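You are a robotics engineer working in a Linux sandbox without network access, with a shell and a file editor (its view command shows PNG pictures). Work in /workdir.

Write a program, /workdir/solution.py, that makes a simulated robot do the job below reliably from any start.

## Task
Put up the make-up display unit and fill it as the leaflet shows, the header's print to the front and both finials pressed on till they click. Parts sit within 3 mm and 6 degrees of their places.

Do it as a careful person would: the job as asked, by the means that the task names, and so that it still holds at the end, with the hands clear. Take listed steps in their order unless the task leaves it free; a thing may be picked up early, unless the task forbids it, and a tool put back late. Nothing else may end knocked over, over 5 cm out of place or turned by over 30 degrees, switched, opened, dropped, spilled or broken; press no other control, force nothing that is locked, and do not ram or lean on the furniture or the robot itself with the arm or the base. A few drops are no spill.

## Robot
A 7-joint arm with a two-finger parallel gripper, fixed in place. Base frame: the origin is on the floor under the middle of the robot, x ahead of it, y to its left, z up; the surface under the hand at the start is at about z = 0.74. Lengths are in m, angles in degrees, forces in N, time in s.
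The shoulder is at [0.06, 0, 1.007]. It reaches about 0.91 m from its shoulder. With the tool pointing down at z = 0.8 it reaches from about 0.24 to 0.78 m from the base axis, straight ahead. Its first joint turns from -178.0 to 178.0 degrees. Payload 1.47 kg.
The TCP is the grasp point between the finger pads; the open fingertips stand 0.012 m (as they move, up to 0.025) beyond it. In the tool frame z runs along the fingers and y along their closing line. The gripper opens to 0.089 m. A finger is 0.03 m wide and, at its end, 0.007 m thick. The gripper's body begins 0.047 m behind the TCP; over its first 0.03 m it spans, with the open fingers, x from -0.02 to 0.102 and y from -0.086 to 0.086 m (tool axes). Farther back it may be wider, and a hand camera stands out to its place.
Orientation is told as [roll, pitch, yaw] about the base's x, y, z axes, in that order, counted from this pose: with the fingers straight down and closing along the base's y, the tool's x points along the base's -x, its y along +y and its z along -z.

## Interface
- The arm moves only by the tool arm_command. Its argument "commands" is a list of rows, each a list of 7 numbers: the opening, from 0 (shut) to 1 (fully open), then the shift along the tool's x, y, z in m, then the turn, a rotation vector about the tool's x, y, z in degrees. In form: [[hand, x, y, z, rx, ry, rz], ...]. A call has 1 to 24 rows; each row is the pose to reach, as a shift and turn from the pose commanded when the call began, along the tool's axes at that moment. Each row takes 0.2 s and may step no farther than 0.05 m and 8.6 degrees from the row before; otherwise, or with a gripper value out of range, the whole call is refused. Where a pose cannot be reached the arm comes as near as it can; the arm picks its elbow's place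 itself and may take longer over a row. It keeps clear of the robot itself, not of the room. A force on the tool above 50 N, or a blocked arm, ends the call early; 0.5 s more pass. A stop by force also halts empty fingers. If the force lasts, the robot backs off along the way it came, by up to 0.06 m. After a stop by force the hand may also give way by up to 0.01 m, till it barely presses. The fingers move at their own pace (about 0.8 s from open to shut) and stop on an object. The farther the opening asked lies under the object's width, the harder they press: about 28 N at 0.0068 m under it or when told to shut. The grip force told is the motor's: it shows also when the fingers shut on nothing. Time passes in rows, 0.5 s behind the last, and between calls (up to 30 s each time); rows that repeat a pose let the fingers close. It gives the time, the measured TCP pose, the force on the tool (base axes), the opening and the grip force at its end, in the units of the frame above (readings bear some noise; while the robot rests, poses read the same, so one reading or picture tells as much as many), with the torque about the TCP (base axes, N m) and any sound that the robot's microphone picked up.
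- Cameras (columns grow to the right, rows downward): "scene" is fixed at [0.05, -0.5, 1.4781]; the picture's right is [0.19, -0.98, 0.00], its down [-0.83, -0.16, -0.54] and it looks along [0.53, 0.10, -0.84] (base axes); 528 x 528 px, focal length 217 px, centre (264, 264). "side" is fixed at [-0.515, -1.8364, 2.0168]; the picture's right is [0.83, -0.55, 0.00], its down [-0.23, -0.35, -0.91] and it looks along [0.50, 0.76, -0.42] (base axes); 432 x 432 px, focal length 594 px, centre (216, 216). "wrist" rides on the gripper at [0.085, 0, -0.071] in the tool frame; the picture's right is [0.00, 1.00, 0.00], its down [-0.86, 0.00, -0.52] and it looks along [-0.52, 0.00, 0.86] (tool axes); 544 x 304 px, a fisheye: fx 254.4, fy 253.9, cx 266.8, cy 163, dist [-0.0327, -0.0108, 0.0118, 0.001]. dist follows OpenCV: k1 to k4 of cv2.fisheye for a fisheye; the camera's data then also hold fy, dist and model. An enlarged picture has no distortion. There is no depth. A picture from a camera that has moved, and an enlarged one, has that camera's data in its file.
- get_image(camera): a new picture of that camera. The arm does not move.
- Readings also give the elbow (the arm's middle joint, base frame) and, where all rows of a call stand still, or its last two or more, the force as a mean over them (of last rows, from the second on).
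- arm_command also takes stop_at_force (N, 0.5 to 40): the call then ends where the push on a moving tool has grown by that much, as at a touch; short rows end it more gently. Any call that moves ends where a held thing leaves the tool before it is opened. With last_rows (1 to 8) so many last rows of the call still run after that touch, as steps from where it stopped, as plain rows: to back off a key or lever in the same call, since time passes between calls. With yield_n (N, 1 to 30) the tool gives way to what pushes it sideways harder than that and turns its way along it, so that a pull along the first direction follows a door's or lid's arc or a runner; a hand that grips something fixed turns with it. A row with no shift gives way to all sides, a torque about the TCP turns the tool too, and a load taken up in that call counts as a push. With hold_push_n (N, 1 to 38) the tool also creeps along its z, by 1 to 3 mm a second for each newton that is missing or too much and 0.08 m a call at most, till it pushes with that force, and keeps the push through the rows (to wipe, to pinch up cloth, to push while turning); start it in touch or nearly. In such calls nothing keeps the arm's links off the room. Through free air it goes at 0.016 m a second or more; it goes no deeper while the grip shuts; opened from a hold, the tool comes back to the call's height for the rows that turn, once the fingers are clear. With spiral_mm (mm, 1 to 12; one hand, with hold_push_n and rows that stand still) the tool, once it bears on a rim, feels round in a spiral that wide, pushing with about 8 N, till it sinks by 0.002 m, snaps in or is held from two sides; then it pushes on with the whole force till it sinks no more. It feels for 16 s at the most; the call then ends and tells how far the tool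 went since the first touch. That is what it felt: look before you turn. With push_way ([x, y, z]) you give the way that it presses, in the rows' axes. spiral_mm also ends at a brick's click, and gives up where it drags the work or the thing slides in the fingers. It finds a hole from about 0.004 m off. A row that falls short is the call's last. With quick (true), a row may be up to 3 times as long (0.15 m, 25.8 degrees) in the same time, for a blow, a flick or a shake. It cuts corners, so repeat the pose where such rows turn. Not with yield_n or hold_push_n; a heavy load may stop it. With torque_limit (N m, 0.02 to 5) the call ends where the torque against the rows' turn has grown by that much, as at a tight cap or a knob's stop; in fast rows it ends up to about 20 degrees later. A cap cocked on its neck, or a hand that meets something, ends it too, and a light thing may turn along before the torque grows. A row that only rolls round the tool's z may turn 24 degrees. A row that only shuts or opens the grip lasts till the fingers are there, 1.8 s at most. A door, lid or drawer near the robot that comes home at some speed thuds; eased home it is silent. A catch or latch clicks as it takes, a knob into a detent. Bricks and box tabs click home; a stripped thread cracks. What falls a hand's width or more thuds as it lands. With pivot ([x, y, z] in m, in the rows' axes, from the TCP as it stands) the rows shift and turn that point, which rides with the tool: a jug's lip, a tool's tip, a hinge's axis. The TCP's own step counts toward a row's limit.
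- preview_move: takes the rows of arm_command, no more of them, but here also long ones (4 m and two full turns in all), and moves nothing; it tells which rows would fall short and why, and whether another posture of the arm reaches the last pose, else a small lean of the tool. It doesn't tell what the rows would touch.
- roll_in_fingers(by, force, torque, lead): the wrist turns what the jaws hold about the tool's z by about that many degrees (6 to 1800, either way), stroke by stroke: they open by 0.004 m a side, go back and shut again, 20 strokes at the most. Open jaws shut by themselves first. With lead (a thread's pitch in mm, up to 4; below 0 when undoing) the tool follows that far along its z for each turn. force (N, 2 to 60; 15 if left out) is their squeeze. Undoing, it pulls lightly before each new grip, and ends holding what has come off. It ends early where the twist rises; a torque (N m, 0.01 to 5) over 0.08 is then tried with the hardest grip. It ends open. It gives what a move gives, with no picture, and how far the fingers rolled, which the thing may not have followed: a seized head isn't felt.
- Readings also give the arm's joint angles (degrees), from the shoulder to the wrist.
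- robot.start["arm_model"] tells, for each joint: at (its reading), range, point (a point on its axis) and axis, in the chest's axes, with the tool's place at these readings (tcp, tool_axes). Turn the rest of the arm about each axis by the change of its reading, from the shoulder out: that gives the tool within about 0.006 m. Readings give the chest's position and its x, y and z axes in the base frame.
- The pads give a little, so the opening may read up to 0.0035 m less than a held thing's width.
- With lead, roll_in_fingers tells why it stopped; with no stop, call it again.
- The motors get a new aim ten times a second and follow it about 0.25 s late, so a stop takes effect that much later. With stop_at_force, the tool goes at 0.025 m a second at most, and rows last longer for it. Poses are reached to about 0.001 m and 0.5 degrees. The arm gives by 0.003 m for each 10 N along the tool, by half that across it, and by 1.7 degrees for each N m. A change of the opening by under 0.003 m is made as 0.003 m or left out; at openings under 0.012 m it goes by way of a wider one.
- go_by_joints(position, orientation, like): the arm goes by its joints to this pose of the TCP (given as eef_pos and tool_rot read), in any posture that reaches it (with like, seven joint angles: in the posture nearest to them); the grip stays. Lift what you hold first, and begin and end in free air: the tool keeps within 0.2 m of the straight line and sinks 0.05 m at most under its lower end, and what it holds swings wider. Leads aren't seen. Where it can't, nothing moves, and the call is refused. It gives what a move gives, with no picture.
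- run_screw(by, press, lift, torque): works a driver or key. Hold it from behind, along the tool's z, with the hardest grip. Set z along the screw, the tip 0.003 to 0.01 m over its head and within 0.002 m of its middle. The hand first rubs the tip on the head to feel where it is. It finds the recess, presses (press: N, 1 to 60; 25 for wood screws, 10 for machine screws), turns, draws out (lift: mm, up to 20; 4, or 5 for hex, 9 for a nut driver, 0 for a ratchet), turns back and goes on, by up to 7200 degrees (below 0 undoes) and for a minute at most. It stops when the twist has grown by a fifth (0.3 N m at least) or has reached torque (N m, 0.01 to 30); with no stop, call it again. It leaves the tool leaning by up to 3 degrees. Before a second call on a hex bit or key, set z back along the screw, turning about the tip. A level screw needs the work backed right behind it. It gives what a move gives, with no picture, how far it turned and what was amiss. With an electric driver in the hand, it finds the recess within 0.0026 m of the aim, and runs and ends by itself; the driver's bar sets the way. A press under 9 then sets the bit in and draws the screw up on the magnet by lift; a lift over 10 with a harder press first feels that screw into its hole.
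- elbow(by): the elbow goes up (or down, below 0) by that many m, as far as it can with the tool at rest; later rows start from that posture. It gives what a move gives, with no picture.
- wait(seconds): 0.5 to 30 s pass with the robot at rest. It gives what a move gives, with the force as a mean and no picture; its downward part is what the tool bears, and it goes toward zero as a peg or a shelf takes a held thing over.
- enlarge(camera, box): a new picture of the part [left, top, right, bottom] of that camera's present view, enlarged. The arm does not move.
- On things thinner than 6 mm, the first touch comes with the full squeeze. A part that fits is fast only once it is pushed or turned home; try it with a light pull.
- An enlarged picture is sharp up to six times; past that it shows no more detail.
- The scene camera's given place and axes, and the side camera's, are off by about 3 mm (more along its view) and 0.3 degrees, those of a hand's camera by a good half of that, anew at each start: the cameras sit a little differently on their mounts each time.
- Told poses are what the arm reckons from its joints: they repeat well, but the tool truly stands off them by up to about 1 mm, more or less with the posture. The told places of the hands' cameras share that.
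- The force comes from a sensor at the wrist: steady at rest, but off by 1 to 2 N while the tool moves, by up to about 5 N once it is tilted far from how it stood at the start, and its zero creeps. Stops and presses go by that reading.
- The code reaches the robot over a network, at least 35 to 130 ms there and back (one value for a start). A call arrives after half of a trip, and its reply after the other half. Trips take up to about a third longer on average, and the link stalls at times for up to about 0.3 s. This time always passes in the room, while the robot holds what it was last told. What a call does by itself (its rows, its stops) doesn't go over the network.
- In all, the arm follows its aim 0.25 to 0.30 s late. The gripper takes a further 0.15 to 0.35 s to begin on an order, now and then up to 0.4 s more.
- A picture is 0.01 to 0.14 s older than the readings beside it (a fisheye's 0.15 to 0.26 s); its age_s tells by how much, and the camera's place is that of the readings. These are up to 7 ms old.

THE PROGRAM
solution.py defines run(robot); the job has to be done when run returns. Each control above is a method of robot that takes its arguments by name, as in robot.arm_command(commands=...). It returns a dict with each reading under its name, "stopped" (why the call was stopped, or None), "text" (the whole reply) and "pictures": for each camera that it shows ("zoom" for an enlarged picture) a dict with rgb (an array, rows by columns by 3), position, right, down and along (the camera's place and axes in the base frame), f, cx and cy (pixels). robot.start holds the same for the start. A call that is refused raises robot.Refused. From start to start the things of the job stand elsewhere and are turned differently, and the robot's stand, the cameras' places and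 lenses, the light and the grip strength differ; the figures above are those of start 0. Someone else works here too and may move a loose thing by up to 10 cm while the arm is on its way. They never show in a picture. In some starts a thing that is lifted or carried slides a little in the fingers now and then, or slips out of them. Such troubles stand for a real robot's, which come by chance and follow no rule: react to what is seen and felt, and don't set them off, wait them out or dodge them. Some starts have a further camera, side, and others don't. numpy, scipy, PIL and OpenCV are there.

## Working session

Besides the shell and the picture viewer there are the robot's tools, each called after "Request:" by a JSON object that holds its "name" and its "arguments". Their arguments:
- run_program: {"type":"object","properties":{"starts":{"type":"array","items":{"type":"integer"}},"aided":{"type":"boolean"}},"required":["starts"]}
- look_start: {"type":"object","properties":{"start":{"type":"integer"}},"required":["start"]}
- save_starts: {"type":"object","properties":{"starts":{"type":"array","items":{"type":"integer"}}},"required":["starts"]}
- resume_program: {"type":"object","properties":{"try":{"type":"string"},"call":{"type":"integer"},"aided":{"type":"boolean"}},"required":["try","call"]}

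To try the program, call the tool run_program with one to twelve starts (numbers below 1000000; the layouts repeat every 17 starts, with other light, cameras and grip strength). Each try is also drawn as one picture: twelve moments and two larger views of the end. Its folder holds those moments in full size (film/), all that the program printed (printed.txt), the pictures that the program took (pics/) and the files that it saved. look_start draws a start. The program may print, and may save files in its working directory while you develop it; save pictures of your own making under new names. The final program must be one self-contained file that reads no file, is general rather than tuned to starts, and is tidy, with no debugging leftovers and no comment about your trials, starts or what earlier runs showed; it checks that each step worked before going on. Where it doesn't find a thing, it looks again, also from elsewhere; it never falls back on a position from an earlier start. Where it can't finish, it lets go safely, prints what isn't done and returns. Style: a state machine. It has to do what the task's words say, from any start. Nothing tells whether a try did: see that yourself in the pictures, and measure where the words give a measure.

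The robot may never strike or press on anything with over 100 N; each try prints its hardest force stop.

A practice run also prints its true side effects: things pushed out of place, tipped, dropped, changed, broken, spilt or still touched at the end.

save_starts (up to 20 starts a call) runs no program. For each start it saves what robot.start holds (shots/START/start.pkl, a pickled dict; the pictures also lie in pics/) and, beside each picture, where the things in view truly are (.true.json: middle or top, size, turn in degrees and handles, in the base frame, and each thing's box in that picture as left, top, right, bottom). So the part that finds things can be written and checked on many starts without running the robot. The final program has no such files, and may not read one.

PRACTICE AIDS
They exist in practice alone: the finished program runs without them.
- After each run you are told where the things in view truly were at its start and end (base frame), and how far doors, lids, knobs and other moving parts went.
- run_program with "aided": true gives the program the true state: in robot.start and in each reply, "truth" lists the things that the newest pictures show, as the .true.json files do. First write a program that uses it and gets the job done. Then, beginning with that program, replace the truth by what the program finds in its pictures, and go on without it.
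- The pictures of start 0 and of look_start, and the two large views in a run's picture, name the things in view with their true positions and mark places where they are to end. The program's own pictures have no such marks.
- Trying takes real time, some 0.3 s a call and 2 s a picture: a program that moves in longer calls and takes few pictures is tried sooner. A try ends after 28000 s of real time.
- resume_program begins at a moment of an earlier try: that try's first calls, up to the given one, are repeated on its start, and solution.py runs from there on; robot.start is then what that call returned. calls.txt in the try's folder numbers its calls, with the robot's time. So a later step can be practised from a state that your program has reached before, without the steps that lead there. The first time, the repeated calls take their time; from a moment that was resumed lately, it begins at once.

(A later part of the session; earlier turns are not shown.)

```bash
cd /workdir && cat src/40_find.py
```

```text
# ------------------------------------------------------------ finding things

# hue and its half range; saturation and brightness ranges, the table's grey being 1
PAINTS = {
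    "beige": (25, 6, 0.20, 0.42, 0.70, 1.9), "pink": (332, 9, 0.30, 0.58, 0.70, 1.9),
    "orange": (18, 6, 0.58, 0.92, 0.80, 1.9), "red": (355, 7, 0.50, 0.90, 0.50, 1.6),
    "purple": (267, 9, 0.43, 0.72, 0.45, 1.5), "brown": (13, 6, 0.25, 0.62, 0.30, 0.9),
    "light": (34, 8, 0.17, 0.35, 0.55, 1.6), "dark": (20, 7, 0.27, 0.62, 0.30, 1.0),
    "gold": (41, 6, 0.52, 0.88, 0.75, 1.9), "teal": (180, 10, 0.36, 0.85, 0.50, 1.5),
    "brass": (46, 15, 0.19, 0.62, 0.22, 1.9), "card": (352, 16, 0.09, 0.26, 0.65, 1.9),
    "cloth": (260, 14, 0.16, 0.40, 0.30, 1.6), "mat": (203, 22, 0.10, 0.34, 0.30, 0.85),
    "floor": (33, 9, 0.33, 0.66, 0.65, 1.8),
    "black": (0, 180, -1.0, 0.10, -1.0, 0.40), "white": (0, 180, -1.0, 0.10, 1.10, 9.0),
    "table": (0, 180, -1.0, 0.08, 0.50, 1.40), "glare": (0, 180, -1.0, 0.25, 1.45, 9.0),
}
TELLING = {"black": (0.7, 0.4)}  # for and against: shadows look black too, and glossy black may look grey
STANCES = {0: 1.0, 90: 0.9, 20: 0.8, 70: 0.8, 180: 0.7}  # tilts to try, and their odds
AREA = np.array([[0.25, -0.70], [0.95, 0.66]])  # the part of the table that is searched
LEAFLET_LEAN = 35
GOOD_FIT, SURE_FIT, CLEAR_FIT = 0.33, 0.45, 0.56  # shares of a thing's edges that have to be found
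IN_SIGHT = 8  # the least amount of them that tells its pose


def table_grey(views):
    """The colour that the camera gives to the table's grey."""
    greys = []
    for view in views:
        pixels = view.rgb[::4, ::4].reshape(-1, 3).astype(float) + 1
        top = pixels.max(1)
        greys.append(np.median(pixels[(pixels.min(1) > 0.7 * top) & (top > 0.8 * np.median(top))], axis=0))
    return np.median(greys, axis=0)


def within(value, low, high, soft):
    return np.clip(np.minimum(value - low, high - value) / soft + 1, 0, 1)


class Colours:
    """Tells how much each pixel of a view looks like a paint, and which are accounted for."""

    def __init__(self, view, grey):
        self.view, self._likeness, self._votes = view, {}, {}
        smooth = cv2.GaussianBlur(view.rgb.astype(np.float32), (0, 0), 0.6 if view.fisheye else 1.0)
        self.hsv = cv2.cvtColor(smooth / grey.astype(np.float32), cv2.COLOR_RGB2HSV).astype(np.float16)
        self.free = view.inside(view.grid).astype(np.float32)
        self.cover(Thing("hand", view.hand, view.tool))

    def keep_to(self, table):
        """Leaves out the floor, which has the colour of brass."""
        rays = self.view.rays(self.view.grid)
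        spots = self.view.eye + rays * (TABLE_Z - self.view.eye[2]) / np.minimum(rays[..., 2:], -0.01)
        beyond = ((spots[..., :2] < table[0] + 0.008) | (spots[..., :2] > table[1] - 0.008)).any(-1)
        self.free[beyond & (cv2.dilate(self.like("floor") + self.like("black"), np.ones((5, 5))) > 0.3)] = 0
        self._votes.clear()

    def cover(self, thing):
        """Leaves out what a known thing fills, unless other things may lie on it."""
        for solid in thing.shape.solids:
            if (thing.shape.kind, solid.paint) not in (("base", "white"), ("mat", "mat")):
                pixels = self.view.project(apply(thing.pose, corners(solid)))
                hull = cv2.convexHull(np.rint(np.clip(pixels, -5000, 5000)).astype(np.int32))
                cv2.fillConvexPoly(self.free, hull, 0)
        self._votes.clear()

    def window(self, angle):
        return np.ones((int(self.view.focal[0] * angle / 2) * 2 + 1,) * 2)

    def like(self, paint):
        if paint not in self._likeness:
            hue, saturation, value = cv2.split(self.hsv.astype(np.float32))
            if paint == "print":
                lines = cv2.morphologyEx(value, cv2.MORPH_BLACKHAT, np.ones((5, 5))) > 0.08 * value + 0.02
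                paper = cv2.dilate(self.like("table") + self.like("white"), np.ones((5, 5))) > 0.5
                likeness = cv2.morphologyEx(lines * paper * self.free, cv2.MORPH_CLOSE, self.window(0.14))
            elif paint == "spot":
                around = cv2.morphologyEx(value, cv2.MORPH_CLOSE, self.window(0.12))
                likeness = within(value / (around + 0.01), -1, 0.66, 0.1) * within(saturation, -1, 0.13, 0.05)
                likeness = cv2.morphologyEx(likeness * (value < 0.5), cv2.MORPH_CLOSE, self.window(0.025))
            else:
                middle, half, *ranges = PAINTS[paint]
                likeness = (within((hue - middle + 180) % 360 - 180, -half, half, 4)
                            * within(saturation, *ranges[:2], 0.05) * within(value, *ranges[2:], 0.08))
            self._likeness[paint] = np.rint(likeness * 255).astype(np.uint8)
        return self._likeness[paint] * np.float32(1 / 255)

    def votes(self, paint):
        """For each pixel: 1 speaks for the paint, -1 against it. Glare and other parts say little."""
        if paint not in self._votes:
            like = self.like(paint)
            ground = np.maximum(self.like("table"), self.like("mat") * (paint != "mat"))
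            against = np.maximum(ground, 0.35 * (1 - self.like("glare")))
            pro, contra = TELLING.get(paint, (1, 1))
            self._votes[paint] = self.free * (pro * like - contra * (1 - like) * against)
        return self._votes[paint]


def close_ones(colours):
    """The enlarged views, which are the ones that are fit for edges."""
    return [c.view for c in colours if c.view.fisheye is None]


def colour_score(thing, frames, colours):
    """How well the pictures' colours bear out the thing at these poses.

    Gives the votes on the surface that the views would show, and how much
    that is, both counted in whole views of the thing.
    """
    points, normals, paints = thing.shape.skin
    frames = frames.astype(np.float32)
    middles = apply(frames, thing.shape.middle[None])[..., 0, :]
    score, seen = np.zeros((2,) + middles.shape[:-1])
    for paint in set(paints) - {""}:
        world = apply(frames, points[paints == paint].astype(np.float32))
        for c in colours:
            if not c.view.shows(middles, thing.shape.radius).any():
                continue
            sight = np.einsum("...i,...ij->...j", unit(c.view.eye - middles), frames[..., :3, :3])
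            areas = np.maximum(sight @ normals[paints == paint].T, 0)
            pixels = c.view.project(world)
            score += dot(areas, c.view.sample(c.votes(thing.paint if paint == OWN else paint), pixels))
            seen += dot(areas, c.view.sample(c.free, pixels))
    return score, seen


def mean_colour(thing, frames, colours):
    """The colour score with less regard to how many views there are of a place."""
    score, seen = colour_score(thing, frames, colours)
    return score / np.sqrt(seen + 1)


def paint_share(points, paint, colours):
    """In what share of the views that see them the points have this paint, and in how many."""
    agree, count = 0, 0
    for c in colours:
        pixels = c.view.project(points.astype(np.float32))
        agree = agree + c.view.sample(c.like(paint) * c.free, pixels)
        count = count + c.view.sample(c.free, pixels)
    return agree / np.maximum(count, 1), count


def seed_points(paint, top, colours, scene):
    """Points over the table that several views show in this paint, with weights."""
    heights = TABLE_Z + np.arange(0.006, top, 0.007)[:, None, None]
    found = []
    for c in colours:
        rays = c.view.rays(scene.rng.permutation(c.view.grid[c.like(paint) * c.free > 0.6])[:800])
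        points = c.view.eye + rays * (heights - c.view.eye[2]) / np.minimum(rays[:, 2:], -0.1)
        found.append(points.reshape(-1, 3))
    points = np.vstack(found)
    points = points[((points[:, :2] > scene.table[0] - 0.02) & (points[:, :2] < scene.table[1] + 0.02)).all(1)]
    if not len(points):
        return points, np.zeros(0)
    share, count = paint_share(points, paint, colours)
    return points, np.maximum(share * count / (count + 1.5) - 0.35, 0) ** 2


def lowest(shape, frames):
    return apply(frames, shape.corners)[..., 2].min(-1)


def may_tumble(shape):
    return shape.kind not in FIXTURE_KINDS


def rested(shape, frames, scene):
    """The poses raised or lowered onto what is under their middles."""
    ground = scene.level(apply(frames, shape.middle[None])[..., 0, :]) if may_tumble(shape) else TABLE_Z
    return shifted(frames, np.multiply.outer(ground - lowest(shape, frames), Z))


def flat_poses(thing, within_angle, scene):
    """The thing resting on each face that looks about downward, the nearest first."""
    faces = np.vstack([thing.pose[:3, :3].T, -thing.pose[:3, :3].T])
    if not thing.shape.symmetry:
        faces = np.array([faces[2], faces[5], unit(np.cross(np.cross(faces[2], Z + 1e-6), faces[2]))])
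    angles = angle_between(faces, Z)
    return [rested(thing.shape, turned_about(thing.pose, thing.middle, swing(faces[i], Z)), scene)
            for i in angles.argsort() if angles[i] < within_angle]


def random_poses(thing, tilt, seeds, scene):
    """Poses with this tilt that have the first solid at the seeds; flat ones rest on the ground."""
    shape, count, rng = thing.shape, len(seeds), scene.rng
    spin = 90 * rng.integers(4, size=(count, 1)) * may_tumble(shape)
    frames = turn(rng.uniform(0, 360, (count, 1)) * Z) @ turn(tilt * X) @ turn(spin * Z)
    anchor = shape.solids[0].centre + shape.solids[0].half * rng.uniform(-0.6, 0.6, (count, 3))
    frames = shifted(frames, seeds - np.einsum("nij,nj->ni", frames[:, :3, :3], anchor))
    aloft = (rng.random(count) < 0.4 * is_free(shape, tilt)) & (lowest(shape, frames) > TABLE_Z)
    return np.where(aloft[:, None, None], frames, rested(shape, frames, scene))


def is_free(shape, tilt):
    return may_tumble(shape) and tilt % 90 > 0


def distinct(shape, frames, scores, count):
    """The best poses, no two of which are about the same."""
    ends = apply(frames, shape.middle + np.array([Z, -Z, X * (shape.symmetry in (1, 2))]) * shape.radius)
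    scores, picked = np.where(scores > 0.5 * scores.max(), scores, 0), []
    while len(picked) < count and scores.max() > 0:
        picked.append(scores.argmax())
        scores[np.linalg.norm(ends - ends[picked[-1]], axis=-1).max(-1) < 0.4 * shape.radius] = 0
    return frames[picked]


def climb(thing, frames, colours, scene, free):
    """Jiggles each pose toward better colours; only free ones may tip or leave the ground."""
    shape, tries, rng = thing.shape, 20, scene.rng
    for size in 0.7 ** np.arange(7):
        steps = rng.normal(size=(len(frames), tries, 6)) * size * (rng.random((len(frames), tries, 6)) < 0.6)
        steps[:, 0] = 0
        steps *= [0.15 * shape.radius] * 2 + [0.006] + [15 * free] * 2 + [15]
        middle = apply(frames, shape.middle[None])
        trials = (pose(middle + steps[..., :3]) @ turn(steps[..., 3:].reshape(-1, 3)).reshape(-1, tries, 4, 4)
                  @ pose(-middle) @ frames[:, None])
        trials[..., 2, 3] += np.maximum(TABLE_Z - lowest(shape, trials), 0)
        trials = trials if free else rested(shape, trials, scene)
        scores = mean_colour(thing, trials, colours)
        frames = trials[np.arange(len(frames)), scores.argmax(1)]
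    return frames, scores.max(1)


def edge_merit(result):
    return ((result.share + result.weakest) / 2 - 0.22) * result.amount


def convincing(result, share=GOOD_FIT):
    return result.share > share and result.weakest > 0.6 * share


def first_or_better(results):
    """The first fit, unless another is clearly better."""
    best = max(results, key=edge_merit)
    return best if edge_merit(best) > 1.1 * edge_merit(results[0]) + 1 else results[0]


def fit_from_afar(thing, views, others):
    """Edge fit from a rough pose; it tries the turns that colours can't tell apart."""
    shape = thing.shape
    views = [v for v in views if v.shows(thing.middle, shape.radius)]
    if not may_tumble(shape):
        return max((fit(thing, views, others, reach, (30, 30, 1, 0.3, 0.3, 10)) for reach in (0.006, 0.015)),
                   key=edge_merit)
    spins = {"lipstick": (0, 30, 60), "post": (0, 30, 60, 90, 120, 150)}.get(shape.kind, (0,))
    return max((fit(thing.at(thing.pose @ turn(a * Z)), views, others, 0.004, (6, 6, 4, 6, 6, 20))
                for a in spins), key=edge_merit)


def overlaps(thing, others):
    inner = apply(thing.pose, thing.shape.skin.points)
    return any((o.shape.distance(apply(inverse(o.pose), inner)) < 0.5 * MM).mean() > 0.3 for o in others
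               if o.shape.kind == thing.shape.kind or o.shape.kind not in ("base", "rail", "mat"))


def rough_poses(thing, seeds, weights, colours, scene):
    """The poses that the colours bear out best. A finial looks alike in all stances, but so do many shadows."""
    shape, rough = thing.shape, []
    stances, count = {0: 1.0} if shape.kind == "finial" else STANCES, 12 if shape.kind == "finial" else 5
    for tilt, odds in stances.items() if may_tumble(shape) else [(-LEAFLET_LEAN * (shape.kind == "leaflet"), 1)]:
        frames = random_poses(thing, tilt, seeds[scene.rng.choice(len(seeds), 400, p=weights / weights.sum())], scene)
        frames = distinct(shape, frames, mean_colour(thing, frames, colours), count)
        if len(frames):
            frames, scores = climb(thing, frames, colours, scene, is_free(shape, tilt))
            rough += [(odds * mean_colour(thing, frame, colours), frame)
                      for frame in distinct(shape, frames, scores, count - 2)]
    rough.sort(key=lambda entry: -entry[0])
    return [frame for score, frame in rough[:count + 1] if score > 0.6 * rough[0][0]]


def merit(result, colours, others):
    """How well edges and colours together bear out a fit, and how likely its stance is; 0 if they don't."""
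    thing = result.thing
    score, seen = colour_score(thing, thing.pose, colours)
    if thing.kind == "leaflet":
        return score * (0.5 + result.share) * (score > 0.4 * seen)
    if result.share < GOOD_FIT or score < 0.05 * seen or overlaps(thing, others):
        return 0
    odds = STANCES.get(round(thing.tilt / 10) * 10, STANCES[20]) ** (3 if thing.kind == "finial" else 1)
    return odds * (score / seen + 0.5) * edge_merit(result) / np.sqrt(result.amount)


def lookalikes(thing, scene):
    """Poses that are easily taken for the one that the thing seems to have."""
    frame, painted = thing.pose, apply(thing.pose, thing.shape.solids[0].centre[None])[0]
    ends = [thing, thing.at(turned_about(frame, painted, 180 * frame[:3, 0]))]
    tips = [15 * heading(a) for a in range(0, 360, 90)]
    tips += {"finial": [90 * heading(a) for a in range(0, 360, 45)], "post": [90 * frame[:3, 2]],
             "rail": [a * frame[:3, 0] for a in (90, 180, 270)]}.get(thing.kind, [])
    return ([end.pose for end in ends] + [flat for end in ends for flat in flat_poses(end, 60, scene)]
            + [turned_about(frame, thing.middle, tip) for tip in tips]
            + [shifted(frame, 7 * MM * heading(bearing(frame[:3, 0]) + a)) for a in range(0, 360, 90)])


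def reconsider(result, colours, others, scene):
    """The best of a fit and those of its lookalikes."""
    for _ in range(3):
        rivals = [fit(result.thing.at(frame), close_ones(colours), others, 0.004, (6, 6, 3, 6, 6, 15))
                  for frame in lookalikes(result.thing, scene)]
        best = max(rivals, key=lambda rival: merit(rival, colours, others))
        if merit(best, colours, others) <= 1.05 * merit(result, colours, others):
            break
        result = best
    return result


def search(thing, colours, scene):
    """Looks for a thing whose place is unknown; gives its fit, or None."""
    shape, others = thing.shape, scene.besides()
    seeds, weights = seed_points(thing.paint or shape.solids[0].paint,
                                 shape.height + 0.05 * may_tumble(shape), colours, scene)
    results, tried = [], [o for o in others if o.kind == shape.kind]
    for _ in range(8 if shape.kind == "finial" else 4):
        for other in tried:
            weights *= np.where(other.shape.distance(apply(inverse(other.pose), seeds)) < 0.008, 0.05, 1)
        if not weights.any() or (results and convincing(results[0], CLEAR_FIT)):
            break
        fits = [fit_from_afar(thing.at(frame), close_ones(colours), others)
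                for frame in rough_poses(thing, seeds, weights, colours, scene)]
        tried = [result.thing for result in fits]
        fits.sort(key=lambda result: -merit(result, colours, others))
        if fits and may_tumble(shape):
            fits[0] = reconsider(fits[0], colours, others, scene)
        results = sorted((r for r in results + fits[:1] if merit(r, colours, others) > 0),
                         key=lambda result: -merit(result, colours, others))
    return results[0] if results else None


def fit_held(thing, view, others):
    """The fit of a thing that may have slid and turned between the pads; None if the picture doesn't tell."""
    axes = view.tool[:3, :3]
    still = fit(thing, [view], others, 0.002, (0.5, 0.5, 1, 0.5, 0.5, 0.5), axes)
    if still.amount < IN_SIGHT:
        return still._replace(thing=thing)
    if still.weakest > CLEAR_FIT + 0.1:
        return still
    if len(visible_outline(view, thing, others)) < 0.8 * len(visible_outline(view, thing, [])):
        return still if convincing(still, CLEAR_FIT) else None

    def worth(result):
        distance, angle = apart(*(inverse(t.pose) @ view.tool for t in (thing, result.thing)))
        return (result.share + result.weakest) / 2 - 4 / (result.amount + 4) - 3 * distance - 0.003 * angle

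    angles, slack = ((0,), 0.5) if thing.kind == "finial" else ((0, -10, 10, -22, 22), 4)  # its outline shows no turn
    slides = (view.tool @ pose([x * MM, 0, z * MM]) @ turn(angle * Y) @ inverse(view.tool)
              for x, z, angle in product((0, -7, 7), (-6, 0, 6, 12, 18), angles))
    slid = max((fit(thing.at(slide @ thing.pose), [view], others, 0.004, (3, 0.5, 3, 0.5, slack, 0.5), axes)
                for slide in slides), key=worth)
    if convincing(slid, CLEAR_FIT) and worth(slid) > worth(still) + 0.08:
        return slid
    return still if convincing(still, SURE_FIT) else None


def table_extent(colours):
    """The corners of the table's top, as far as it lies in the searched area."""
    axes = [np.arange(low, high, 0.005) for low, high in AREA.T]
    grid = np.stack([*np.meshgrid(*axes, indexing="ij"), np.full([len(a) for a in axes], TABLE_Z)], -1)
    wood, seen = paint_share(grid, "floor", colours)
    spans, strip = [], abs(axes[1]) < 0.4
    for i, ticks in enumerate(axes):
        floor = np.compress(strip, wood > 0.4, 1 - i).sum(1 - i) / (np.compress(strip, seen > 0, 1 - i).sum(1 - i) + 1)
        runs = ndimage.label(floor < (0.15, 0.4)[i])[0]
        strip = runs == np.bincount(runs[runs > 0]).argmax()
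        spans.append(ticks[strip][[0, -1]])
    return np.array(spans).T
```

```bash
cd /workdir && cat src/45_scene.py
```

```text
# ------------------------------------------------------------- the whole scene

FIXTURES = [("base", "base"), ("leaflet", "leaflet"), ("first mat", "mat"), ("second mat", "mat")]
FIXTURE_KINDS = ["base", "leaflet", "mat"]
PART_KINDS = ["header", "rail", "post", "pot", "bottle", "lipstick", "finial"]  # in the order of the search
DULL_PAINTS = ("beige", "brown")  # looked for last, when what resembles them is accounted for
HEAP_CELL, HEAP_SLOPE = 0.005, 1.6
HEAP_DOUBTS = (0, 0.012, 0.025, 0.04)  # how far the hand may go into the cloth's outline if it has to
LEVELS = TABLE_Z + np.array([0, MAT_TOP, 13, 21, 46, 148]) * MM  # the table, the mats and the seats' floors
NEAR = (2, 2, 2, 3, 3, 3)  # slack of a thing that should be where it was
FLAT = (2, 2, 0.05, 0.03, 0.03, 3)  # and of one that can only slide


def inventory():
    things = ([Thing(name, SHAPES[kind], np.eye(4)) for name, kind in FIXTURES]
              + [Thing(seat.name, SHAPES[seat.kind], np.eye(4), seat.paint) for seat in SEATS])
    return sorted(things, key=lambda t: ((FIXTURE_KINDS + PART_KINDS).index(t.kind), t.paint in DULL_PAINTS))


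def equal_turns(shape, step=15):
    """The turns about its own z that leave a shape as it is."""
    return turn(np.arange(0, 360, 360 / shape.symmetry if shape.symmetry else step)[:, None] * Z)


def turned_like(shape, frame, model):
    """The pose that equals frame for this shape and is turned most like the model."""
    if not shape.symmetry:
        return pose(place_of(frame), (turn(swing(model[:3, 2], frame[:3, 2])) @ model)[:3, :3])
    frames = frame @ equal_turns(shape)
    return frames[(frames[:, :3, 0] @ model[:3, 0]).argmax()]


def levelled(frame):
    """A pose that is nearly upright, put upright and, if it is near one, on a level that things stand on."""
    off = min(LEVELS - frame[2, 3], key=abs)
    return shifted(turned_about(frame, place_of(frame), swing(frame[:3, 2], Z)), off * (abs(off) < 2.5 * MM) * Z)


def paint_seen(thing, colours, others):
    """What share of the thing's visible main colour the pictures bear out, and how much of it is in view."""
    points, normals, paints = thing.shape.skin
    main = paints == thing.shape.solids[0].paint
    points, normals = apply(thing.pose, points[main]), normals[main] @ thing.pose[:3, :3].T
    agree = seen = 0.0
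    for c in colours:
        sight = unit(c.view.eye - points)
        pixels = c.view.project(points)
        areas = np.maximum(dot(sight, normals), 0) * c.view.inside(pixels)
        if areas.any():
            areas *= ~c.view.hidden(points + sight * 2 * MM, others) * (1 - c.view.sample(c.like("glare"), pixels))
            agree += areas @ c.view.sample(c.like(thing.paint or thing.shape.solids[0].paint), pixels)
            seen += areas.sum()
    return agree / max(seen, 1e-6), seen


def print_contrast(header, views):
    """How much the brightness varies over the face of the header that should bear the print."""
    grid = np.stack(np.meshgrid(spread(80, 2), -2, 62 + spread(28, 2)), -1).reshape(-1, 3) * MM
    points, spreads = apply(header.pose, grid), []
    for view in views:
        pixels = view.project(points)
        shown = view.inside(pixels) & ~view.hidden(points, [])
        if shown.mean() > 0.5 and unit(header.middle - view.eye) @ header.pose[:3, 1] > 0.2:
            shades = view.sample(view.shade, pixels[shown]).mean(-1)
            spreads.append(np.median(shades) - np.percentile(shades, 4))
    return min(spreads, default=None)


class Scene:
    """What is known of the table and the things on it."""

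    def __init__(self):
        self.things, self.table, self.grey = {}, None, None
        self.heap = np.zeros((0, 3))
        self.rng = np.random.default_rng(0)

    def put(self, thing):
        self.things[thing.name] = thing

    def besides(self, *names):
        return [thing for name, thing in self.things.items() if name not in names]

    def with_heap_lower(self, by):
        """The cloth is lower than its outline lets it seem."""
        scene = copy(self)
        scene.heap = self.heap - by * Z
        return scene

    def doubted(self, things):
        """The scene and, if the cloth is near one of the things, the same with the cloth lower and lower."""
        near = any((np.linalg.norm(self.heap - thing.middle, axis=1) < 0.2).any() for thing in things)
        return map(self.with_heap_lower, HEAP_DOUBTS if near else HEAP_DOUBTS[:1])

    def without(self, *things):
        scene = copy(self)
        scene.things = {name: thing for name, thing in self.things.items() if thing not in things}
        return scene

    def missing(self):
        return [thing for thing in inventory() if thing.name not in self.things]

    def level(self, points):
        """The height of the table, the mat or the base under the points."""
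        heights = np.zeros(points.shape[:-1])
        for thing in (t for t in self.things.values() if t.kind in ("mat", "base")):
            own = apply(inverse(thing.pose), points.reshape(-1, 3)).reshape(points.shape)
            for solid in (s for s in thing.shape.solids if s.paint):
                over = (np.abs(own - solid.centre) < solid.half)[..., :2].all(-1)
                heights = np.maximum(heights, over * (solid.centre + solid.half)[2])
        return TABLE_Z + heights

    # ---- seats

    def carriers(self, seat):
        """The things that a seat is in; none while they aren't in place themselves."""
        if seat.carrier == "base":
            return [self.things["base"]]
        names = {"rail": ["rail"], "posts": ["left post", "right post"],
                 "post": [seat.name.replace("finial", "post")]}[seat.carrier]
        carriers = [self.occupant(s) for s in SEATS if s.name in names]
        return carriers if all(carriers) else []

    def seat_pose(self, seat):
        """Where a part stands when it is home."""
        frames = [turned_like(c.shape, c.pose, self.things["base"].pose) for c in self.carriers(seat)]
        if not frames:
            return None
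        mouths = [apply(frame, seat.mouth[None])[0] for frame in frames]
        across = mouths[-1] - mouths[0] if len(frames) > 1 else frames[0][:3, 0]
        return pose(np.mean(mouths, axis=0) - seat.depth * Z) @ turn(bearing(across) * Z)

    def occupant(self, seat):
        """The part that sits in a seat, if it is the right one."""
        goal = self.seat_pose(seat)
        for thing in self.things.values() if goal is not None else ():
            if (thing.kind, thing.paint) == (seat.kind, seat.paint):
                distance, angle = apart(turned_like(thing.shape, thing.pose, goal), goal)
                if distance < 7 * MM and angle < 8 and thing.pose[2, 3] - goal[2, 3] < 4 * MM:
                    return thing
        return None

    # ---- recognition

    def _colours(self, views):
        self.grey = table_grey(views)
        colours = [Colours(view, self.grey) for view in views]
        self.table = table_extent(colours)
        for c in colours:
            c.keep_to(self.table)
        return colours

    def find_base(self, views):
        colours = self._colours(views)
        result = search(inventory()[0], colours, self)
        if result:
            self.put(result.thing)
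        return self.things.get("base")

    def recognise(self, views):
        """Brings everything up to date with these pictures of the whole table."""
        colours, old = self._colours(views), self.things
        seated = [self.occupant(seat) for seat in SEATS if "base" in old]
        self.things = {}
        for stage in (FIXTURE_KINDS, PART_KINDS):
            for thing in (t for t in old.values() if t.kind in stage):
                others = [t for t in old.values() if t is not thing]
                result = self._confirm(thing, colours, others)
                unseen = thing in seated and paint_seen(thing, colours, others)[1] < 0.5
                if unseen or (result and np.abs(result.thing.corners - thing.corners).max() < 2.5 * MM):
                    self._keep(thing, colours)
                elif result:
                    self._accept(result.thing, colours)
            for look in (self._look_at_likely_places, self._search):
                for thing in self.missing():
                    result = thing.kind in stage and look(thing, colours)
                    if result:
                        self._accept(result.thing, colours)
            self._register(close_ones(colours), old)
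        self._find_holders()
        self._find_heap(colours)

    def _look_at_likely_places(self, thing, colours):
        results = [self._confirm(thing.at(frame), colours, self.besides(), SURE_FIT)
                   for frame in self._likely_poses(thing)]
        return max(filter(None, results), key=edge_merit, default=None)

    def _search(self, thing, colours):
        return search(thing, colours, self)

    def _register(self, views, old):
        """The arm's pose is a little off in each picture; this makes them agree on the things found."""
        for _ in range(2):
            for view in views:
                register(view, self.besides("leaflet"))
            for thing in self.besides("leaflet"):
                if thing is not old.get(thing.name):
                    self.put(fit(thing, views, self.besides(thing.name), 0.002, FLAT).thing)

    def _confirm(self, thing, colours, others, share=GOOD_FIT):
        """The fit of a thing that is about where it is thought to be, or None."""
        if thing.kind == "leaflet":
            score, seen = colour_score(thing, thing.pose, colours)
            return Fit(thing, 1, 1, 1) if score > 0.4 * seen else None
        result = fit(thing, close_ones(colours), others, 0.004, NEAR if may_tumble(thing.shape) else (3, 3, 0.5, 0.2, 0.2, 2))
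        painted = thing.kind == "header" or paint_seen(result.thing, colours, others)[0] > 0.15
        return result if painted and convincing(result, share) and not overlaps(result.thing, others) else None

    def _accept(self, thing, colours):
        views = close_ones(colours)
        thing = self.settled(thing, views)
        if thing.kind == "header":
            other_way = thing.at(thing.pose @ turn(180 * Z))
            front, back = print_contrast(thing, views), print_contrast(other_way, views)
            if (0.1 if back is None else back) > (0.1 if front is None else front):
                thing = other_way
        self._keep(thing, colours)

    def _keep(self, thing, colours):
        self.put(thing)
        for c in colours:
            c.cover(thing)

    def settled(self, thing, views):
        """A thing that stands or lies about flat on the ground is put flat on it."""
        if thing.kind == "leaflet":
            return thing
        for flat in flat_poses(thing, 10, self):
            if np.abs(thing.at(flat).corners - thing.corners)[:, 2].max() < (2.5 if may_tumble(thing.shape) else 8) * MM:
                return fit(thing.at(flat), views, self.besides(thing.name), 0.002, FLAT).thing
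        return thing.at(shifted(thing.pose, max(TABLE_Z - lowest(thing.shape, thing.pose), 0) * Z))

    def _holder_poses(self, kind):
        """For each mat and way round: where it would hold a post or the header."""
        places = {"post": POST_HOLDERS, "header": [HEADER_STAND]}.get(kind, [])
        return [(mat.at(frame), frame @ pose(np.array([*place, MAT_TOP]) * MM))
                for mat in self.things.values() if mat.kind == "mat"
                for frame in mat.pose @ equal_turns(mat.shape) for place in places]

    def _likely_poses(self, thing):
        seated = [self.seat_pose(seat) for seat in SEATS
                  if (seat.kind, seat.paint) == (thing.kind, thing.paint) and "base" in self.things]
        return [frame for _, frame in self._holder_poses(thing.kind)] + [f for f in seated if f is not None]

    def _find_holders(self):
        for thing in self.besides():
            for mat, frame in self._holder_poses(thing.kind):
                if apart(frame, thing.pose)[0] < 0.01:
                    self.put(Thing(mat.name, HOLDER_MAT, mat.pose))

    def _find_heap(self, colours):
        """The top of the space that the cloth may fill: no view shows anything else through it."""
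        masks = []
        for c in colours:
            cloth = cv2.morphologyEx(c.like("cloth") * c.free, cv2.MORPH_CLOSE, c.window(0.04))
            masks.append(np.maximum(cloth, 1 - c.free))
        axes = [np.arange(low, high, HEAP_CELL) for low, high in AREA.T + [[0, 0.15], [0, 0]]]
        ground = np.stack([*np.meshgrid(*axes), np.full((len(axes[1]), len(axes[0])), TABLE_Z + HEAP_CELL)], -1)
        share, seen = paint_share(ground, "cloth", colours)
        patches, _ = ndimage.label(ndimage.binary_opening((share > 0.5) & (seen > 0.5), iterations=2))
        large = (np.bincount(patches.ravel()) * HEAP_CELL ** 2 > 0.005)[patches] & (patches > 0)
        under = ndimage.binary_dilation(ndimage.binary_fill_holes(large), iterations=2)
        self.heap = np.zeros((0, 3))
        if under.any():
            heights = np.arange(0, 0.13, HEAP_CELL)
            points = ground[under][:, None] + heights[:, None] * Z
            against = sum(c.view.sample(mask, c.view.project(points)) < 0.15 for c, mask in zip(colours, masks))
            filled, inside = np.logical_and.accumulate(against < 2, axis=1), under.copy()
            inside[under] = filled[:, 0]
            depth = ndimage.distance_transform_edt(inside)[under] * HEAP_CELL
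            self.heap = points[filled & (heights < HEAP_SLOPE * depth[:, None] + 0.01)]


def calibrate(base, views, mount):
    """The base and the camera's true place on the hand, from pictures taken with the hand turned about its axis.

    The base is fitted to each picture by itself; the answer is what makes these fits agree.
    """
    start = mount
    prior = 1 / np.r_[0.05, 0.05, 0.3 * MM, np.radians([0.2, 0.2, 20]), [2 * MM] * 3, np.radians([0.2] * 3)] ** 2
    for reaches in ((0.003, 0.006, 0.012), (0.002, 0.005), (0.0015,)):
        drift = inverse(start) @ mount
        drift = np.r_[0, 0, base.pose[2, 3] - TABLE_Z, np.radians(swing(Z, base.pose[:3, 2])),
                      place_of(drift), np.radians(turn_of(drift))]
        left, right = np.diag(prior), -prior * drift
        for view in views:
            view.mount_at(mount)
            own = max((fit(base, [view], [], reach, (10, 10, 2, 0.3, 0.3, 5)) for reach in reaches), key=edge_merit)
            if not convincing(own, SURE_FIT):
                continue
            match = match_edges(view, own.thing, visible_outline(view, own.thing, []), MM)
            gaps = match.points - apply(base.pose @ inverse(own.thing.pose), match.points)
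            rows, _ = edge_equations(match, base.middle, MM / 2)
            camera_rows, weights = edge_equations(match, view.eye, MM / 2)
            rows = np.hstack([rows, -camera_rows @ np.kron(np.eye(2), view.camera[:3, :3])])
            left += 4 * rows.T @ (rows * weights[:, None])
            right += 4 * rows.T @ (weights * (match.offsets + dot(match.normals, gaps)))
        step = np.linalg.solve(left, right)
        base = base.at(nudged(base.pose, step[:6], base.middle))
        mount = mount @ nudged(np.eye(4), step[6:], np.zeros(3))
    return base, mount
```

```bash
cd /workdir && cat src/50_reach.py src/60_arm.py
```

```text
# ------------------------------------------------------------- the arm's reach

SHOULDER = np.array([0.06, 0, 1.007])
UPPER_ARM, FOREARM = np.array([0.293, 0.0525]), np.array([0.3425, 0.0775])  # along and across
WRIST_BACK, WRIST_ASIDE = 0.247, 0.076
STRETCH = (0.26, 0.641)  # from the shoulder to the wrist
MOST_DRAW = 4.5  # how far the hand may lean to get over the edge of its reach
FINGERS_DOWN = pose(axes=np.diag([-1.0, 1, -1]))
Posture = namedtuple("Posture", "angles stretch wrist")


def posture(tool):
    """The arm's joint angles for tool poses, with the elbow up."""
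    z = tool[..., :3, 2]
    flange = place_of(tool) - WRIST_BACK * z - SHOULDER
    upper, lower = np.linalg.norm(UPPER_ARM), np.linalg.norm(FOREARM)
    bends = np.arctan2(*UPPER_ARM[::-1]), np.arctan2(*FOREARM[::-1])
    forearm = unit(flange * [1, 1, 0])
    for _ in range(12):
        aside = unit(forearm - dot(forearm, z)[..., None] * z)
        wrist = flange - WRIST_ASIDE * aside
        stretch, q1 = np.linalg.norm(wrist, axis=-1), np.arctan2(wrist[..., 1], wrist[..., 0])
        q2 = (np.arccos(wrist[..., 2] / stretch) - bends[0]
              - np.arccos(np.clip((upper ** 2 + stretch ** 2 - lower ** 2) / (2 * upper * stretch), -1, 1)))
        q4 = np.arccos(np.clip((stretch ** 2 - upper ** 2 - lower ** 2) / (2 * upper * lower), -1, 1)) + sum(bends)
        forearm = np.sin(q2 + q4)[..., None] * heading(np.degrees(q1)) + np.cos(q2 + q4)[..., None] * Z
    axis4, axis6 = heading(np.degrees(q1) + 90), unit(np.cross(forearm, z))
    q5 = np.arctan2(dot(np.cross(axis4, axis6), forearm), dot(axis4, axis6))
    q6 = np.arccos(np.clip(dot(forearm, z), -1, 1))
    q7 = np.arctan2(-dot(aside, tool[..., :3, 1]), dot(aside, tool[..., :3, 0]))
    return Posture(np.degrees(np.stack([q1, q2, 0 * q1, q4, q5, q6, q7], -1)), stretch, wrist + SHOULDER)


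def reachable(tool, spare=0.0):
    """Whether the arm gets there; spare (0 to 1) keeps it further from its limits."""
    angles, stretch, _ = posture(tool)
    return ((stretch > STRETCH[0] + 0.02 * spare) & (stretch < STRETCH[1] - 0.004 * spare)
            & (np.abs(angles[..., 4]) < 110 - 15 * spare) & (np.abs(angles[..., 5] - 90) < 75 - 7 * spare)
            & (np.abs(angles[..., 6]) < 160 - 15 * spare))


def drawn_in(tools, foot=(0, 0, 0)):
    """Leans the poses that are just out of reach toward the shoulder, about a point in the tool's axes."""
    pivots = apply(tools, np.array([foot]))[..., 0, :]
    _, stretch, wrist = posture(tools)
    lever = np.maximum(wrist[..., 2] - pivots[..., 2], 0.1)
    angle = np.clip(np.degrees((stretch - STRETCH[1] + 0.004) / lever), 0, MOST_DRAW)
    return turned_about(tools, pivots, angle[..., None] * unit(np.cross(Z, SHOULDER - wrist)))


def leaning(lean, twist):
    """The tool's turn from its lean off the vertical (a rotation vector) and its twist about that."""
    return turn(lean) @ turn(np.multiply.outer(twist, Z)) @ FINGERS_DOWN


def lean_and_twist(tool):
    """The twist is counted so that going from one to another never winds the last joint up."""
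    lean = swing(-Z, tool[:3, 2])
    outward = bearing(place_of(tool) - SHOULDER)
    return lean, outward + (bearing((turn(-lean) @ tool)[:3, 1]) - 90 - outward) % 360


def line(start, goal, step, angle):
    """Poses on the straight way to a goal, without the start."""
    (lean_a, twist_a), (lean_b, twist_b) = lean_and_twist(start), lean_and_twist(goal)
    way = place_of(goal) - place_of(start)
    count = int(max(np.linalg.norm(way) / step, np.hypot(np.linalg.norm(lean_b - lean_a), twist_b - twist_a) / angle))
    s = np.arange(1, count + 2) / (count + 1)
    return shifted(leaning(lean_a + np.outer(s, lean_b - lean_a), twist_a + s * (twist_b - twist_a)),
                   place_of(start) + np.outer(s, way))


def looking(eye, target, top):
    """The tool pose that has the camera at eye looking at target, with the picture's top toward a bearing."""
    along = unit(np.subtract(target, eye))
    right = unit(np.cross(along, heading(top)))
    return pose(eye, np.column_stack([right, np.cross(along, right), along])) @ inverse(CAMERA_MOUNT)


# --------------------------------------------------------- room for the hand

CELL = 0.001
MAP = np.array([[0.1, -0.8], [1.15, 0.8]])
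# Room to the side and underneath (mm) and what having it is worth. The first is a must.
GRADES = [(1, 1, 0), (2.5, 1.2, 3), (4, 1.2, 2), (7, 1.5, 1.2), (11, 2, 0.6)]
BODY_ROOM = 4 * MM  # more room under all but the fingers
TRAVEL_ROOM = [(22, 20), (11, 10)]
WRIST_RADIUS = 0.065


def cells(points):
    return np.clip(np.rint((points[..., :2] - MAP[0]) / CELL), 0, np.rint((MAP[1] - MAP[0]) / CELL)).astype(np.int32)


@lru_cache(maxsize=100)
def top_view(thing):
    """The cells that a thing covers and the heights of its top there."""
    low, high = cells(thing.corners.min(0) - CELL), cells(thing.corners.max(0) + CELL) + 1
    grid = np.moveaxis(np.mgrid[low[0]:high[0], low[1]:high[1]], 0, -1) * CELL + MAP[0]
    back, sky = inverse(thing.pose), 2.0
    starts = apply(back, np.c_[grid.reshape(-1, 2), np.full(grid.size // 2, sky)])
    heights = sky - thing.shape.first_hit(starts, -back[:3, 2])
    return np.s_[low[0]:high[0], low[1]:high[1]], heights.reshape(grid.shape[:2]).astype(np.float32)


@lru_cache(maxsize=None)
def surface(shape):
    """Points all over a shape, closer together near its origin's level."""
    points = []
    for s in shape.solids:
        step = np.clip(0.06 * (abs(s.centre[2]) + s.half.max()), 3.5 * MM, 10 * MM)
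        ticks = [np.linspace(-1, 1, int(2 * h / step) + 2) for h in s.half]
        grid = np.stack(np.meshgrid(*ticks), -1).reshape(-1, 3)
        grid = grid[np.abs(grid).max(1) == 1]
        if s.round:
            grid[:, :2] /= np.maximum(np.hypot(*grid.T[:2]), 1)[:, None]
        points.append(s.centre + s.half * grid)
    points = np.vstack(points)
    return points[shape.distance(points) > -0.2 * MM]


@lru_cache(maxsize=None)
def hand_points(opening, shut):
    """Points on the hand as it goes from one opening to another."""
    fingers = surface(hand_shape(shut))
    return np.vstack([surface(hand_shape(opening)), fingers[fingers[:, 2] > -0.015]])


class Relief:
    """How high things stand over each spot of the table. What is above that has a free way up."""

    def __init__(self, scene, *left_out):
        heights = np.full(cells(MAP[1]) + 1, TABLE_Z, np.float32)
        np.maximum.at(heights, tuple(cells(scene.heap).T), scene.heap[:, 2])
        heights = cv2.dilate(heights, np.ones((round(HEAP_CELL / CELL),) * 2))
        for thing in scene.besides(*left_out):
            window, top = top_view(thing)
            heights[window] = np.maximum(heights[window], top)
        self._grown = {0: heights}

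    def grown(self, radius):
        """The heights with everything widened by a radius in mm."""
        if radius not in self._grown:
            known = max(r for r in self._grown if r < radius)
            more = min(radius - known, 6)
            ticks = np.arange(-int(more), int(more) + 1)
            disc = np.hypot(ticks, ticks[:, None]) <= more + 0.3
            self._grown[known + more] = cv2.dilate(self._grown[known], disc.astype(np.uint8))
            return self.grown(radius)
        return self._grown[radius]

    def lack(self, tools, points, rooms, extra=0.0):
        """For each room (side, under) and pose: by how much the points would have to rise to have it."""
        maps, out = [self.grown(side) for side, *_ in rooms], []
        for chunk in np.array_split(tools, len(tools) // 100 + 1):
            world = apply(chunk, points)
            index = cells(world) @ np.array([maps[0].shape[1], 1], np.int32)
            out.append([(heights.take(index) - world[..., 2] + extra).max(-1) + room[1] * MM
                        for heights, room in zip(maps, rooms)])
        return np.concatenate(out, axis=1)

    def grade(self, tools, points):
        """A mark for the room that the hand has at these poses; -inf where it has none."""
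        roomy = self.lack(tools, points, GRADES, BODY_ROOM * (points[:, 2] < -0.02)) < 0
        wrists = posture(tools).wrist
        free = wrists[:, 2] - WRIST_RADIUS > self.grown(50)[tuple(cells(wrists).T)]
        return np.where(roomy[0] & free, np.array(GRADES)[:, 2] @ roomy, -np.inf)

    def route(self, start, goal, points, floor):
        """Poses from above the start to above the goal that take the points over everything; or None.

        Where the arm's reach allows it, they also keep over the floor.
        """
        middle = (place_of(start) + place_of(goal)) / 2
        (_, twist_a), (_, twist_b) = lean_and_twist(start), lean_and_twist(goal)
        detours = [shifted(leaning(np.zeros(3), (twist_a + twist_b) / 2),
                           heading(bearing(middle)) * out + middle[2] * Z) for out in (0.5, 0.6, 0.42)]
        for room, level in zip(TRAVEL_ROOM[:1] + TRAVEL_ROOM, (floor, TABLE_Z, TABLE_Z)):
            for stops in [[start, goal]] + [[start, detour, goal] for detour in detours]:
                path = np.concatenate([start[None]] + [line(a, b, 0.012, 4) for a, b in zip(stops, stops[1:])])
                rise = np.maximum(self.lack(path, points, [room])[0], level - apply(path, points)[..., 2].min(-1))
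                path[:, 2, 3] = arch(path[:, 2, 3] + np.maximum(rise, 0))
                if reachable(drawn_in(path[1:])).all() and np.abs(np.diff(posture(path).angles, axis=0)).max() < 45:
                    return path
        return None


def arch(heights):
    """The lowest curve without a dip that lies over the heights."""
    i, j, k = np.ogrid[(slice(len(heights)),) * 3]
    chords = heights[j] + (heights[k] - heights[j]) * (i - j) / np.maximum(k - j, 1)
    return np.where((j <= i) & (i <= k), chords, 0).max((1, 2))


# ------------------------------------------------------------- moving the arm

ROW_STEP, ROW_TURN, MOST_ROWS = 0.046, 8.0, 24
CLEAR_HEIGHT = 1.1
PRESS_STEP = 3 * MM
ELBOW_DRIFT, WOUND_UP = 20, 70  # of the third joint: from where the elbow is raised, and where that won't do


class Trouble(Exception):
    """Something isn't as it should be; the text says what."""


class Arm:
    def __init__(self, robot):
        self.robot, self.reply, self.mount = robot, robot.start, CAMERA_MOUNT
        self.opening = FULL_OPENING
        self.grip = None  # the tool's pose in the axes of the thing that it holds
        self.clicks = 0  # heard so far
        self._lens = None

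    @property
    def tool(self):
        axes = Rotation.from_euler("xyz", self.reply["tool_rot"], degrees=True).as_matrix()
        return pose(self.reply["eef_pos"], axes) @ FINGERS_DOWN

    @property
    def width(self):
        return self.reply["gripper_width"]

    @property
    def drift(self):
        """Straight moves let the elbow wander, till the joints reach their ends."""
        return abs(self.reply["joint angles"][2])

    def rows(self, poses, **options):
        """One call through these poses; tells whether it got to the last one unhindered."""
        steps = inverse(self.tool) @ np.asarray(poses)
        rows = np.c_[np.full(len(steps), self.opening / FULL_OPENING), place_of(steps), turn_of(steps)]
        self.reply = self.robot.arm_command(commands=rows.tolist(), **options)
        self.clicks += any(sound in str(self.reply.get("heard")) for sound in ("snap", "click"))
        distance, angle = apart(self.tool, poses[-1])
        return not self.reply["stopped"] and distance < 0.006 and angle < 2.5

    def follow(self, path, step=ROW_STEP, rest=0, **options):
        """Goes along a path of poses that lie close together."""
        while True:
            picked, last = [], self.tool
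            while len(picked) < MOST_ROWS - rest and len(path):
                distance, angle = apart(last, path[:60])
                count = max(1, np.logical_and.accumulate((distance <= step) & (angle <= ROW_TURN)).sum())
                last, path = path[count - 1], path[count:]
                picked.append(last)
            if not self.rows(picked + [last] * rest * (not len(path)), **options):
                return False
            if not len(path):
                return True

    def within_reach(self, poses):
        return drawn_in(poses, np.zeros(3) if self.grip is None else place_of(inverse(self.grip)))

    def _path(self, stops, step):
        stops = [self.tool, *stops]
        return self.within_reach(np.concatenate([line(a, b, step, 2) for a, b in zip(stops, stops[1:])]))

    def go(self, *stops, rest=0, step=ROW_STEP):
        """Goes straight from stop to stop in free air."""
        there = self.follow(self._path(stops, step / 4), step, rest)
        if not (there or self.reply["stopped"]) and apart(self.tool, stops[-1])[0] < 0.02:
            there = self.follow(self._path(stops[-1:], step / 4), step, rest)
        if not there:
            raise Trouble(f"the arm didn't get where it should ({self.reply['stopped'] or 'it fell short'})")

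    def feel(self, stops, force, step, rest=0):
        """Creeps from stop to stop till it is there or touches; tells whether it touched."""
        self.follow(self._path(stops, 0.99 * step), step, rest, stop_at_force=force)
        return bool(self.reply["stopped"])

    def worm_down(self, force):
        """Pushes down, feeling round for the hole if it bears on a rim."""
        tool = self.tool
        self.rows([tool] * 4, hold_push_n=force, spiral_mm=3, push_way=(-tool[2, :3]).tolist())

    def wipe(self, way, force):
        """Goes sideways while it keeps pushing down."""
        tool = self.tool
        self.rows(shifted(tool, np.outer(np.linspace(0, 1, MOST_ROWS), way * [1, 1, 0])), hold_push_n=force,
                  push_way=(-tool[2, :3]).tolist())

    def press(self, most):
        """Pushes down harder step by step till it clicks, and lets up again; tells whether it clicked.

        The arm gives under the load, also sideways, so each step aims at the first place anew.
        """
        start, clicks, zero = self.tool, self.clicks, self.reply["wrist_force"][2]
        wound = np.eye(4)  # how far the commanded pose has got ahead of the tool
        for _ in range(MOST_ROWS):
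            goal = shifted(start, (self.tool[2, 3] - start[2, 3] - PRESS_STEP) * Z)
            wound = wound @ inverse(self.tool) @ goal
            self.rows([goal] * 2)
            if (self.clicks > clicks or self.reply["stopped"] or self.reply["wrist_force"][2] - zero > most
                    or start[2, 3] - self.tool[2, 3] > 0.016):
                break
        if not self.reply["stopped"]:
            self.rows(line(self.tool, self.tool @ inverse(wound), 0.01, 2))
        return self.clicks > clicks

    def open_to(self, opening):
        self.opening = opening
        self.rows([self.tool])

    def withdraw(self):
        """Goes up and then in toward the shoulder, each as far as the arm can."""
        self.follow(line(self.tool, shifted(self.tool, max(CLEAR_HEIGHT - self.tool[2, 3], 0) * Z), 0.01, 2))
        inner = 0.45 * heading(bearing(place_of(self.tool))) + CLEAR_HEIGHT * Z
        self.follow(line(self.tool, shifted(self.tool, inner - place_of(self.tool)), 0.01, 2))

    def jump(self, goal):
        """Goes by the joints into the posture that the plans count on, if it may. Needs free air."""
        angles = Rotation.from_matrix((goal @ FINGERS_DOWN)[:3, :3]).as_euler("xyz", degrees=True)
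        try:
            self.reply = self.robot.go_by_joints(position=place_of(goal).tolist(), orientation=angles.tolist(),
                                                 like=posture(goal).angles.tolist())
        except self.robot.Refused:
            return False
        return not self.reply["stopped"]

    def keep_elbow_up(self):
        if self.drift > ELBOW_DRIFT:
            self.reply = self.robot.elbow(by=0.2)

    def wide_view(self):
        self._lens = self.robot.get_image(camera="wrist")["pictures"]["wrist"]
        return View(self._lens, self.width, self.mount)

    def close_view(self, points=None, margin=15):
        """An enlarged picture that takes in the points, or else the whole middle of the view."""
        wide = View(self._lens, self.width, self.mount)
        wide.camera = self.tool @ self.mount
        size = np.array(wide.rgb.shape[1::-1])
        half, centre = size.min() // 2 - 2, wide.centre
        if points is not None:
            pixels = np.clip(wide.project(points), 0, size)
            half = min(half, max(48, np.ptp(pixels, axis=0).max() / 2 + margin))
            centre = (pixels.min(0) + pixels.max(0)) / 2
        centre = np.clip(centre, half, size - half)
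        box = [int(v) for v in (*(centre.round() - int(half)), *(centre.round() + int(half)))]
        return View(self.robot.enlarge(camera="wrist", box=box)["pictures"]["zoom"], self.width, self.mount)
```

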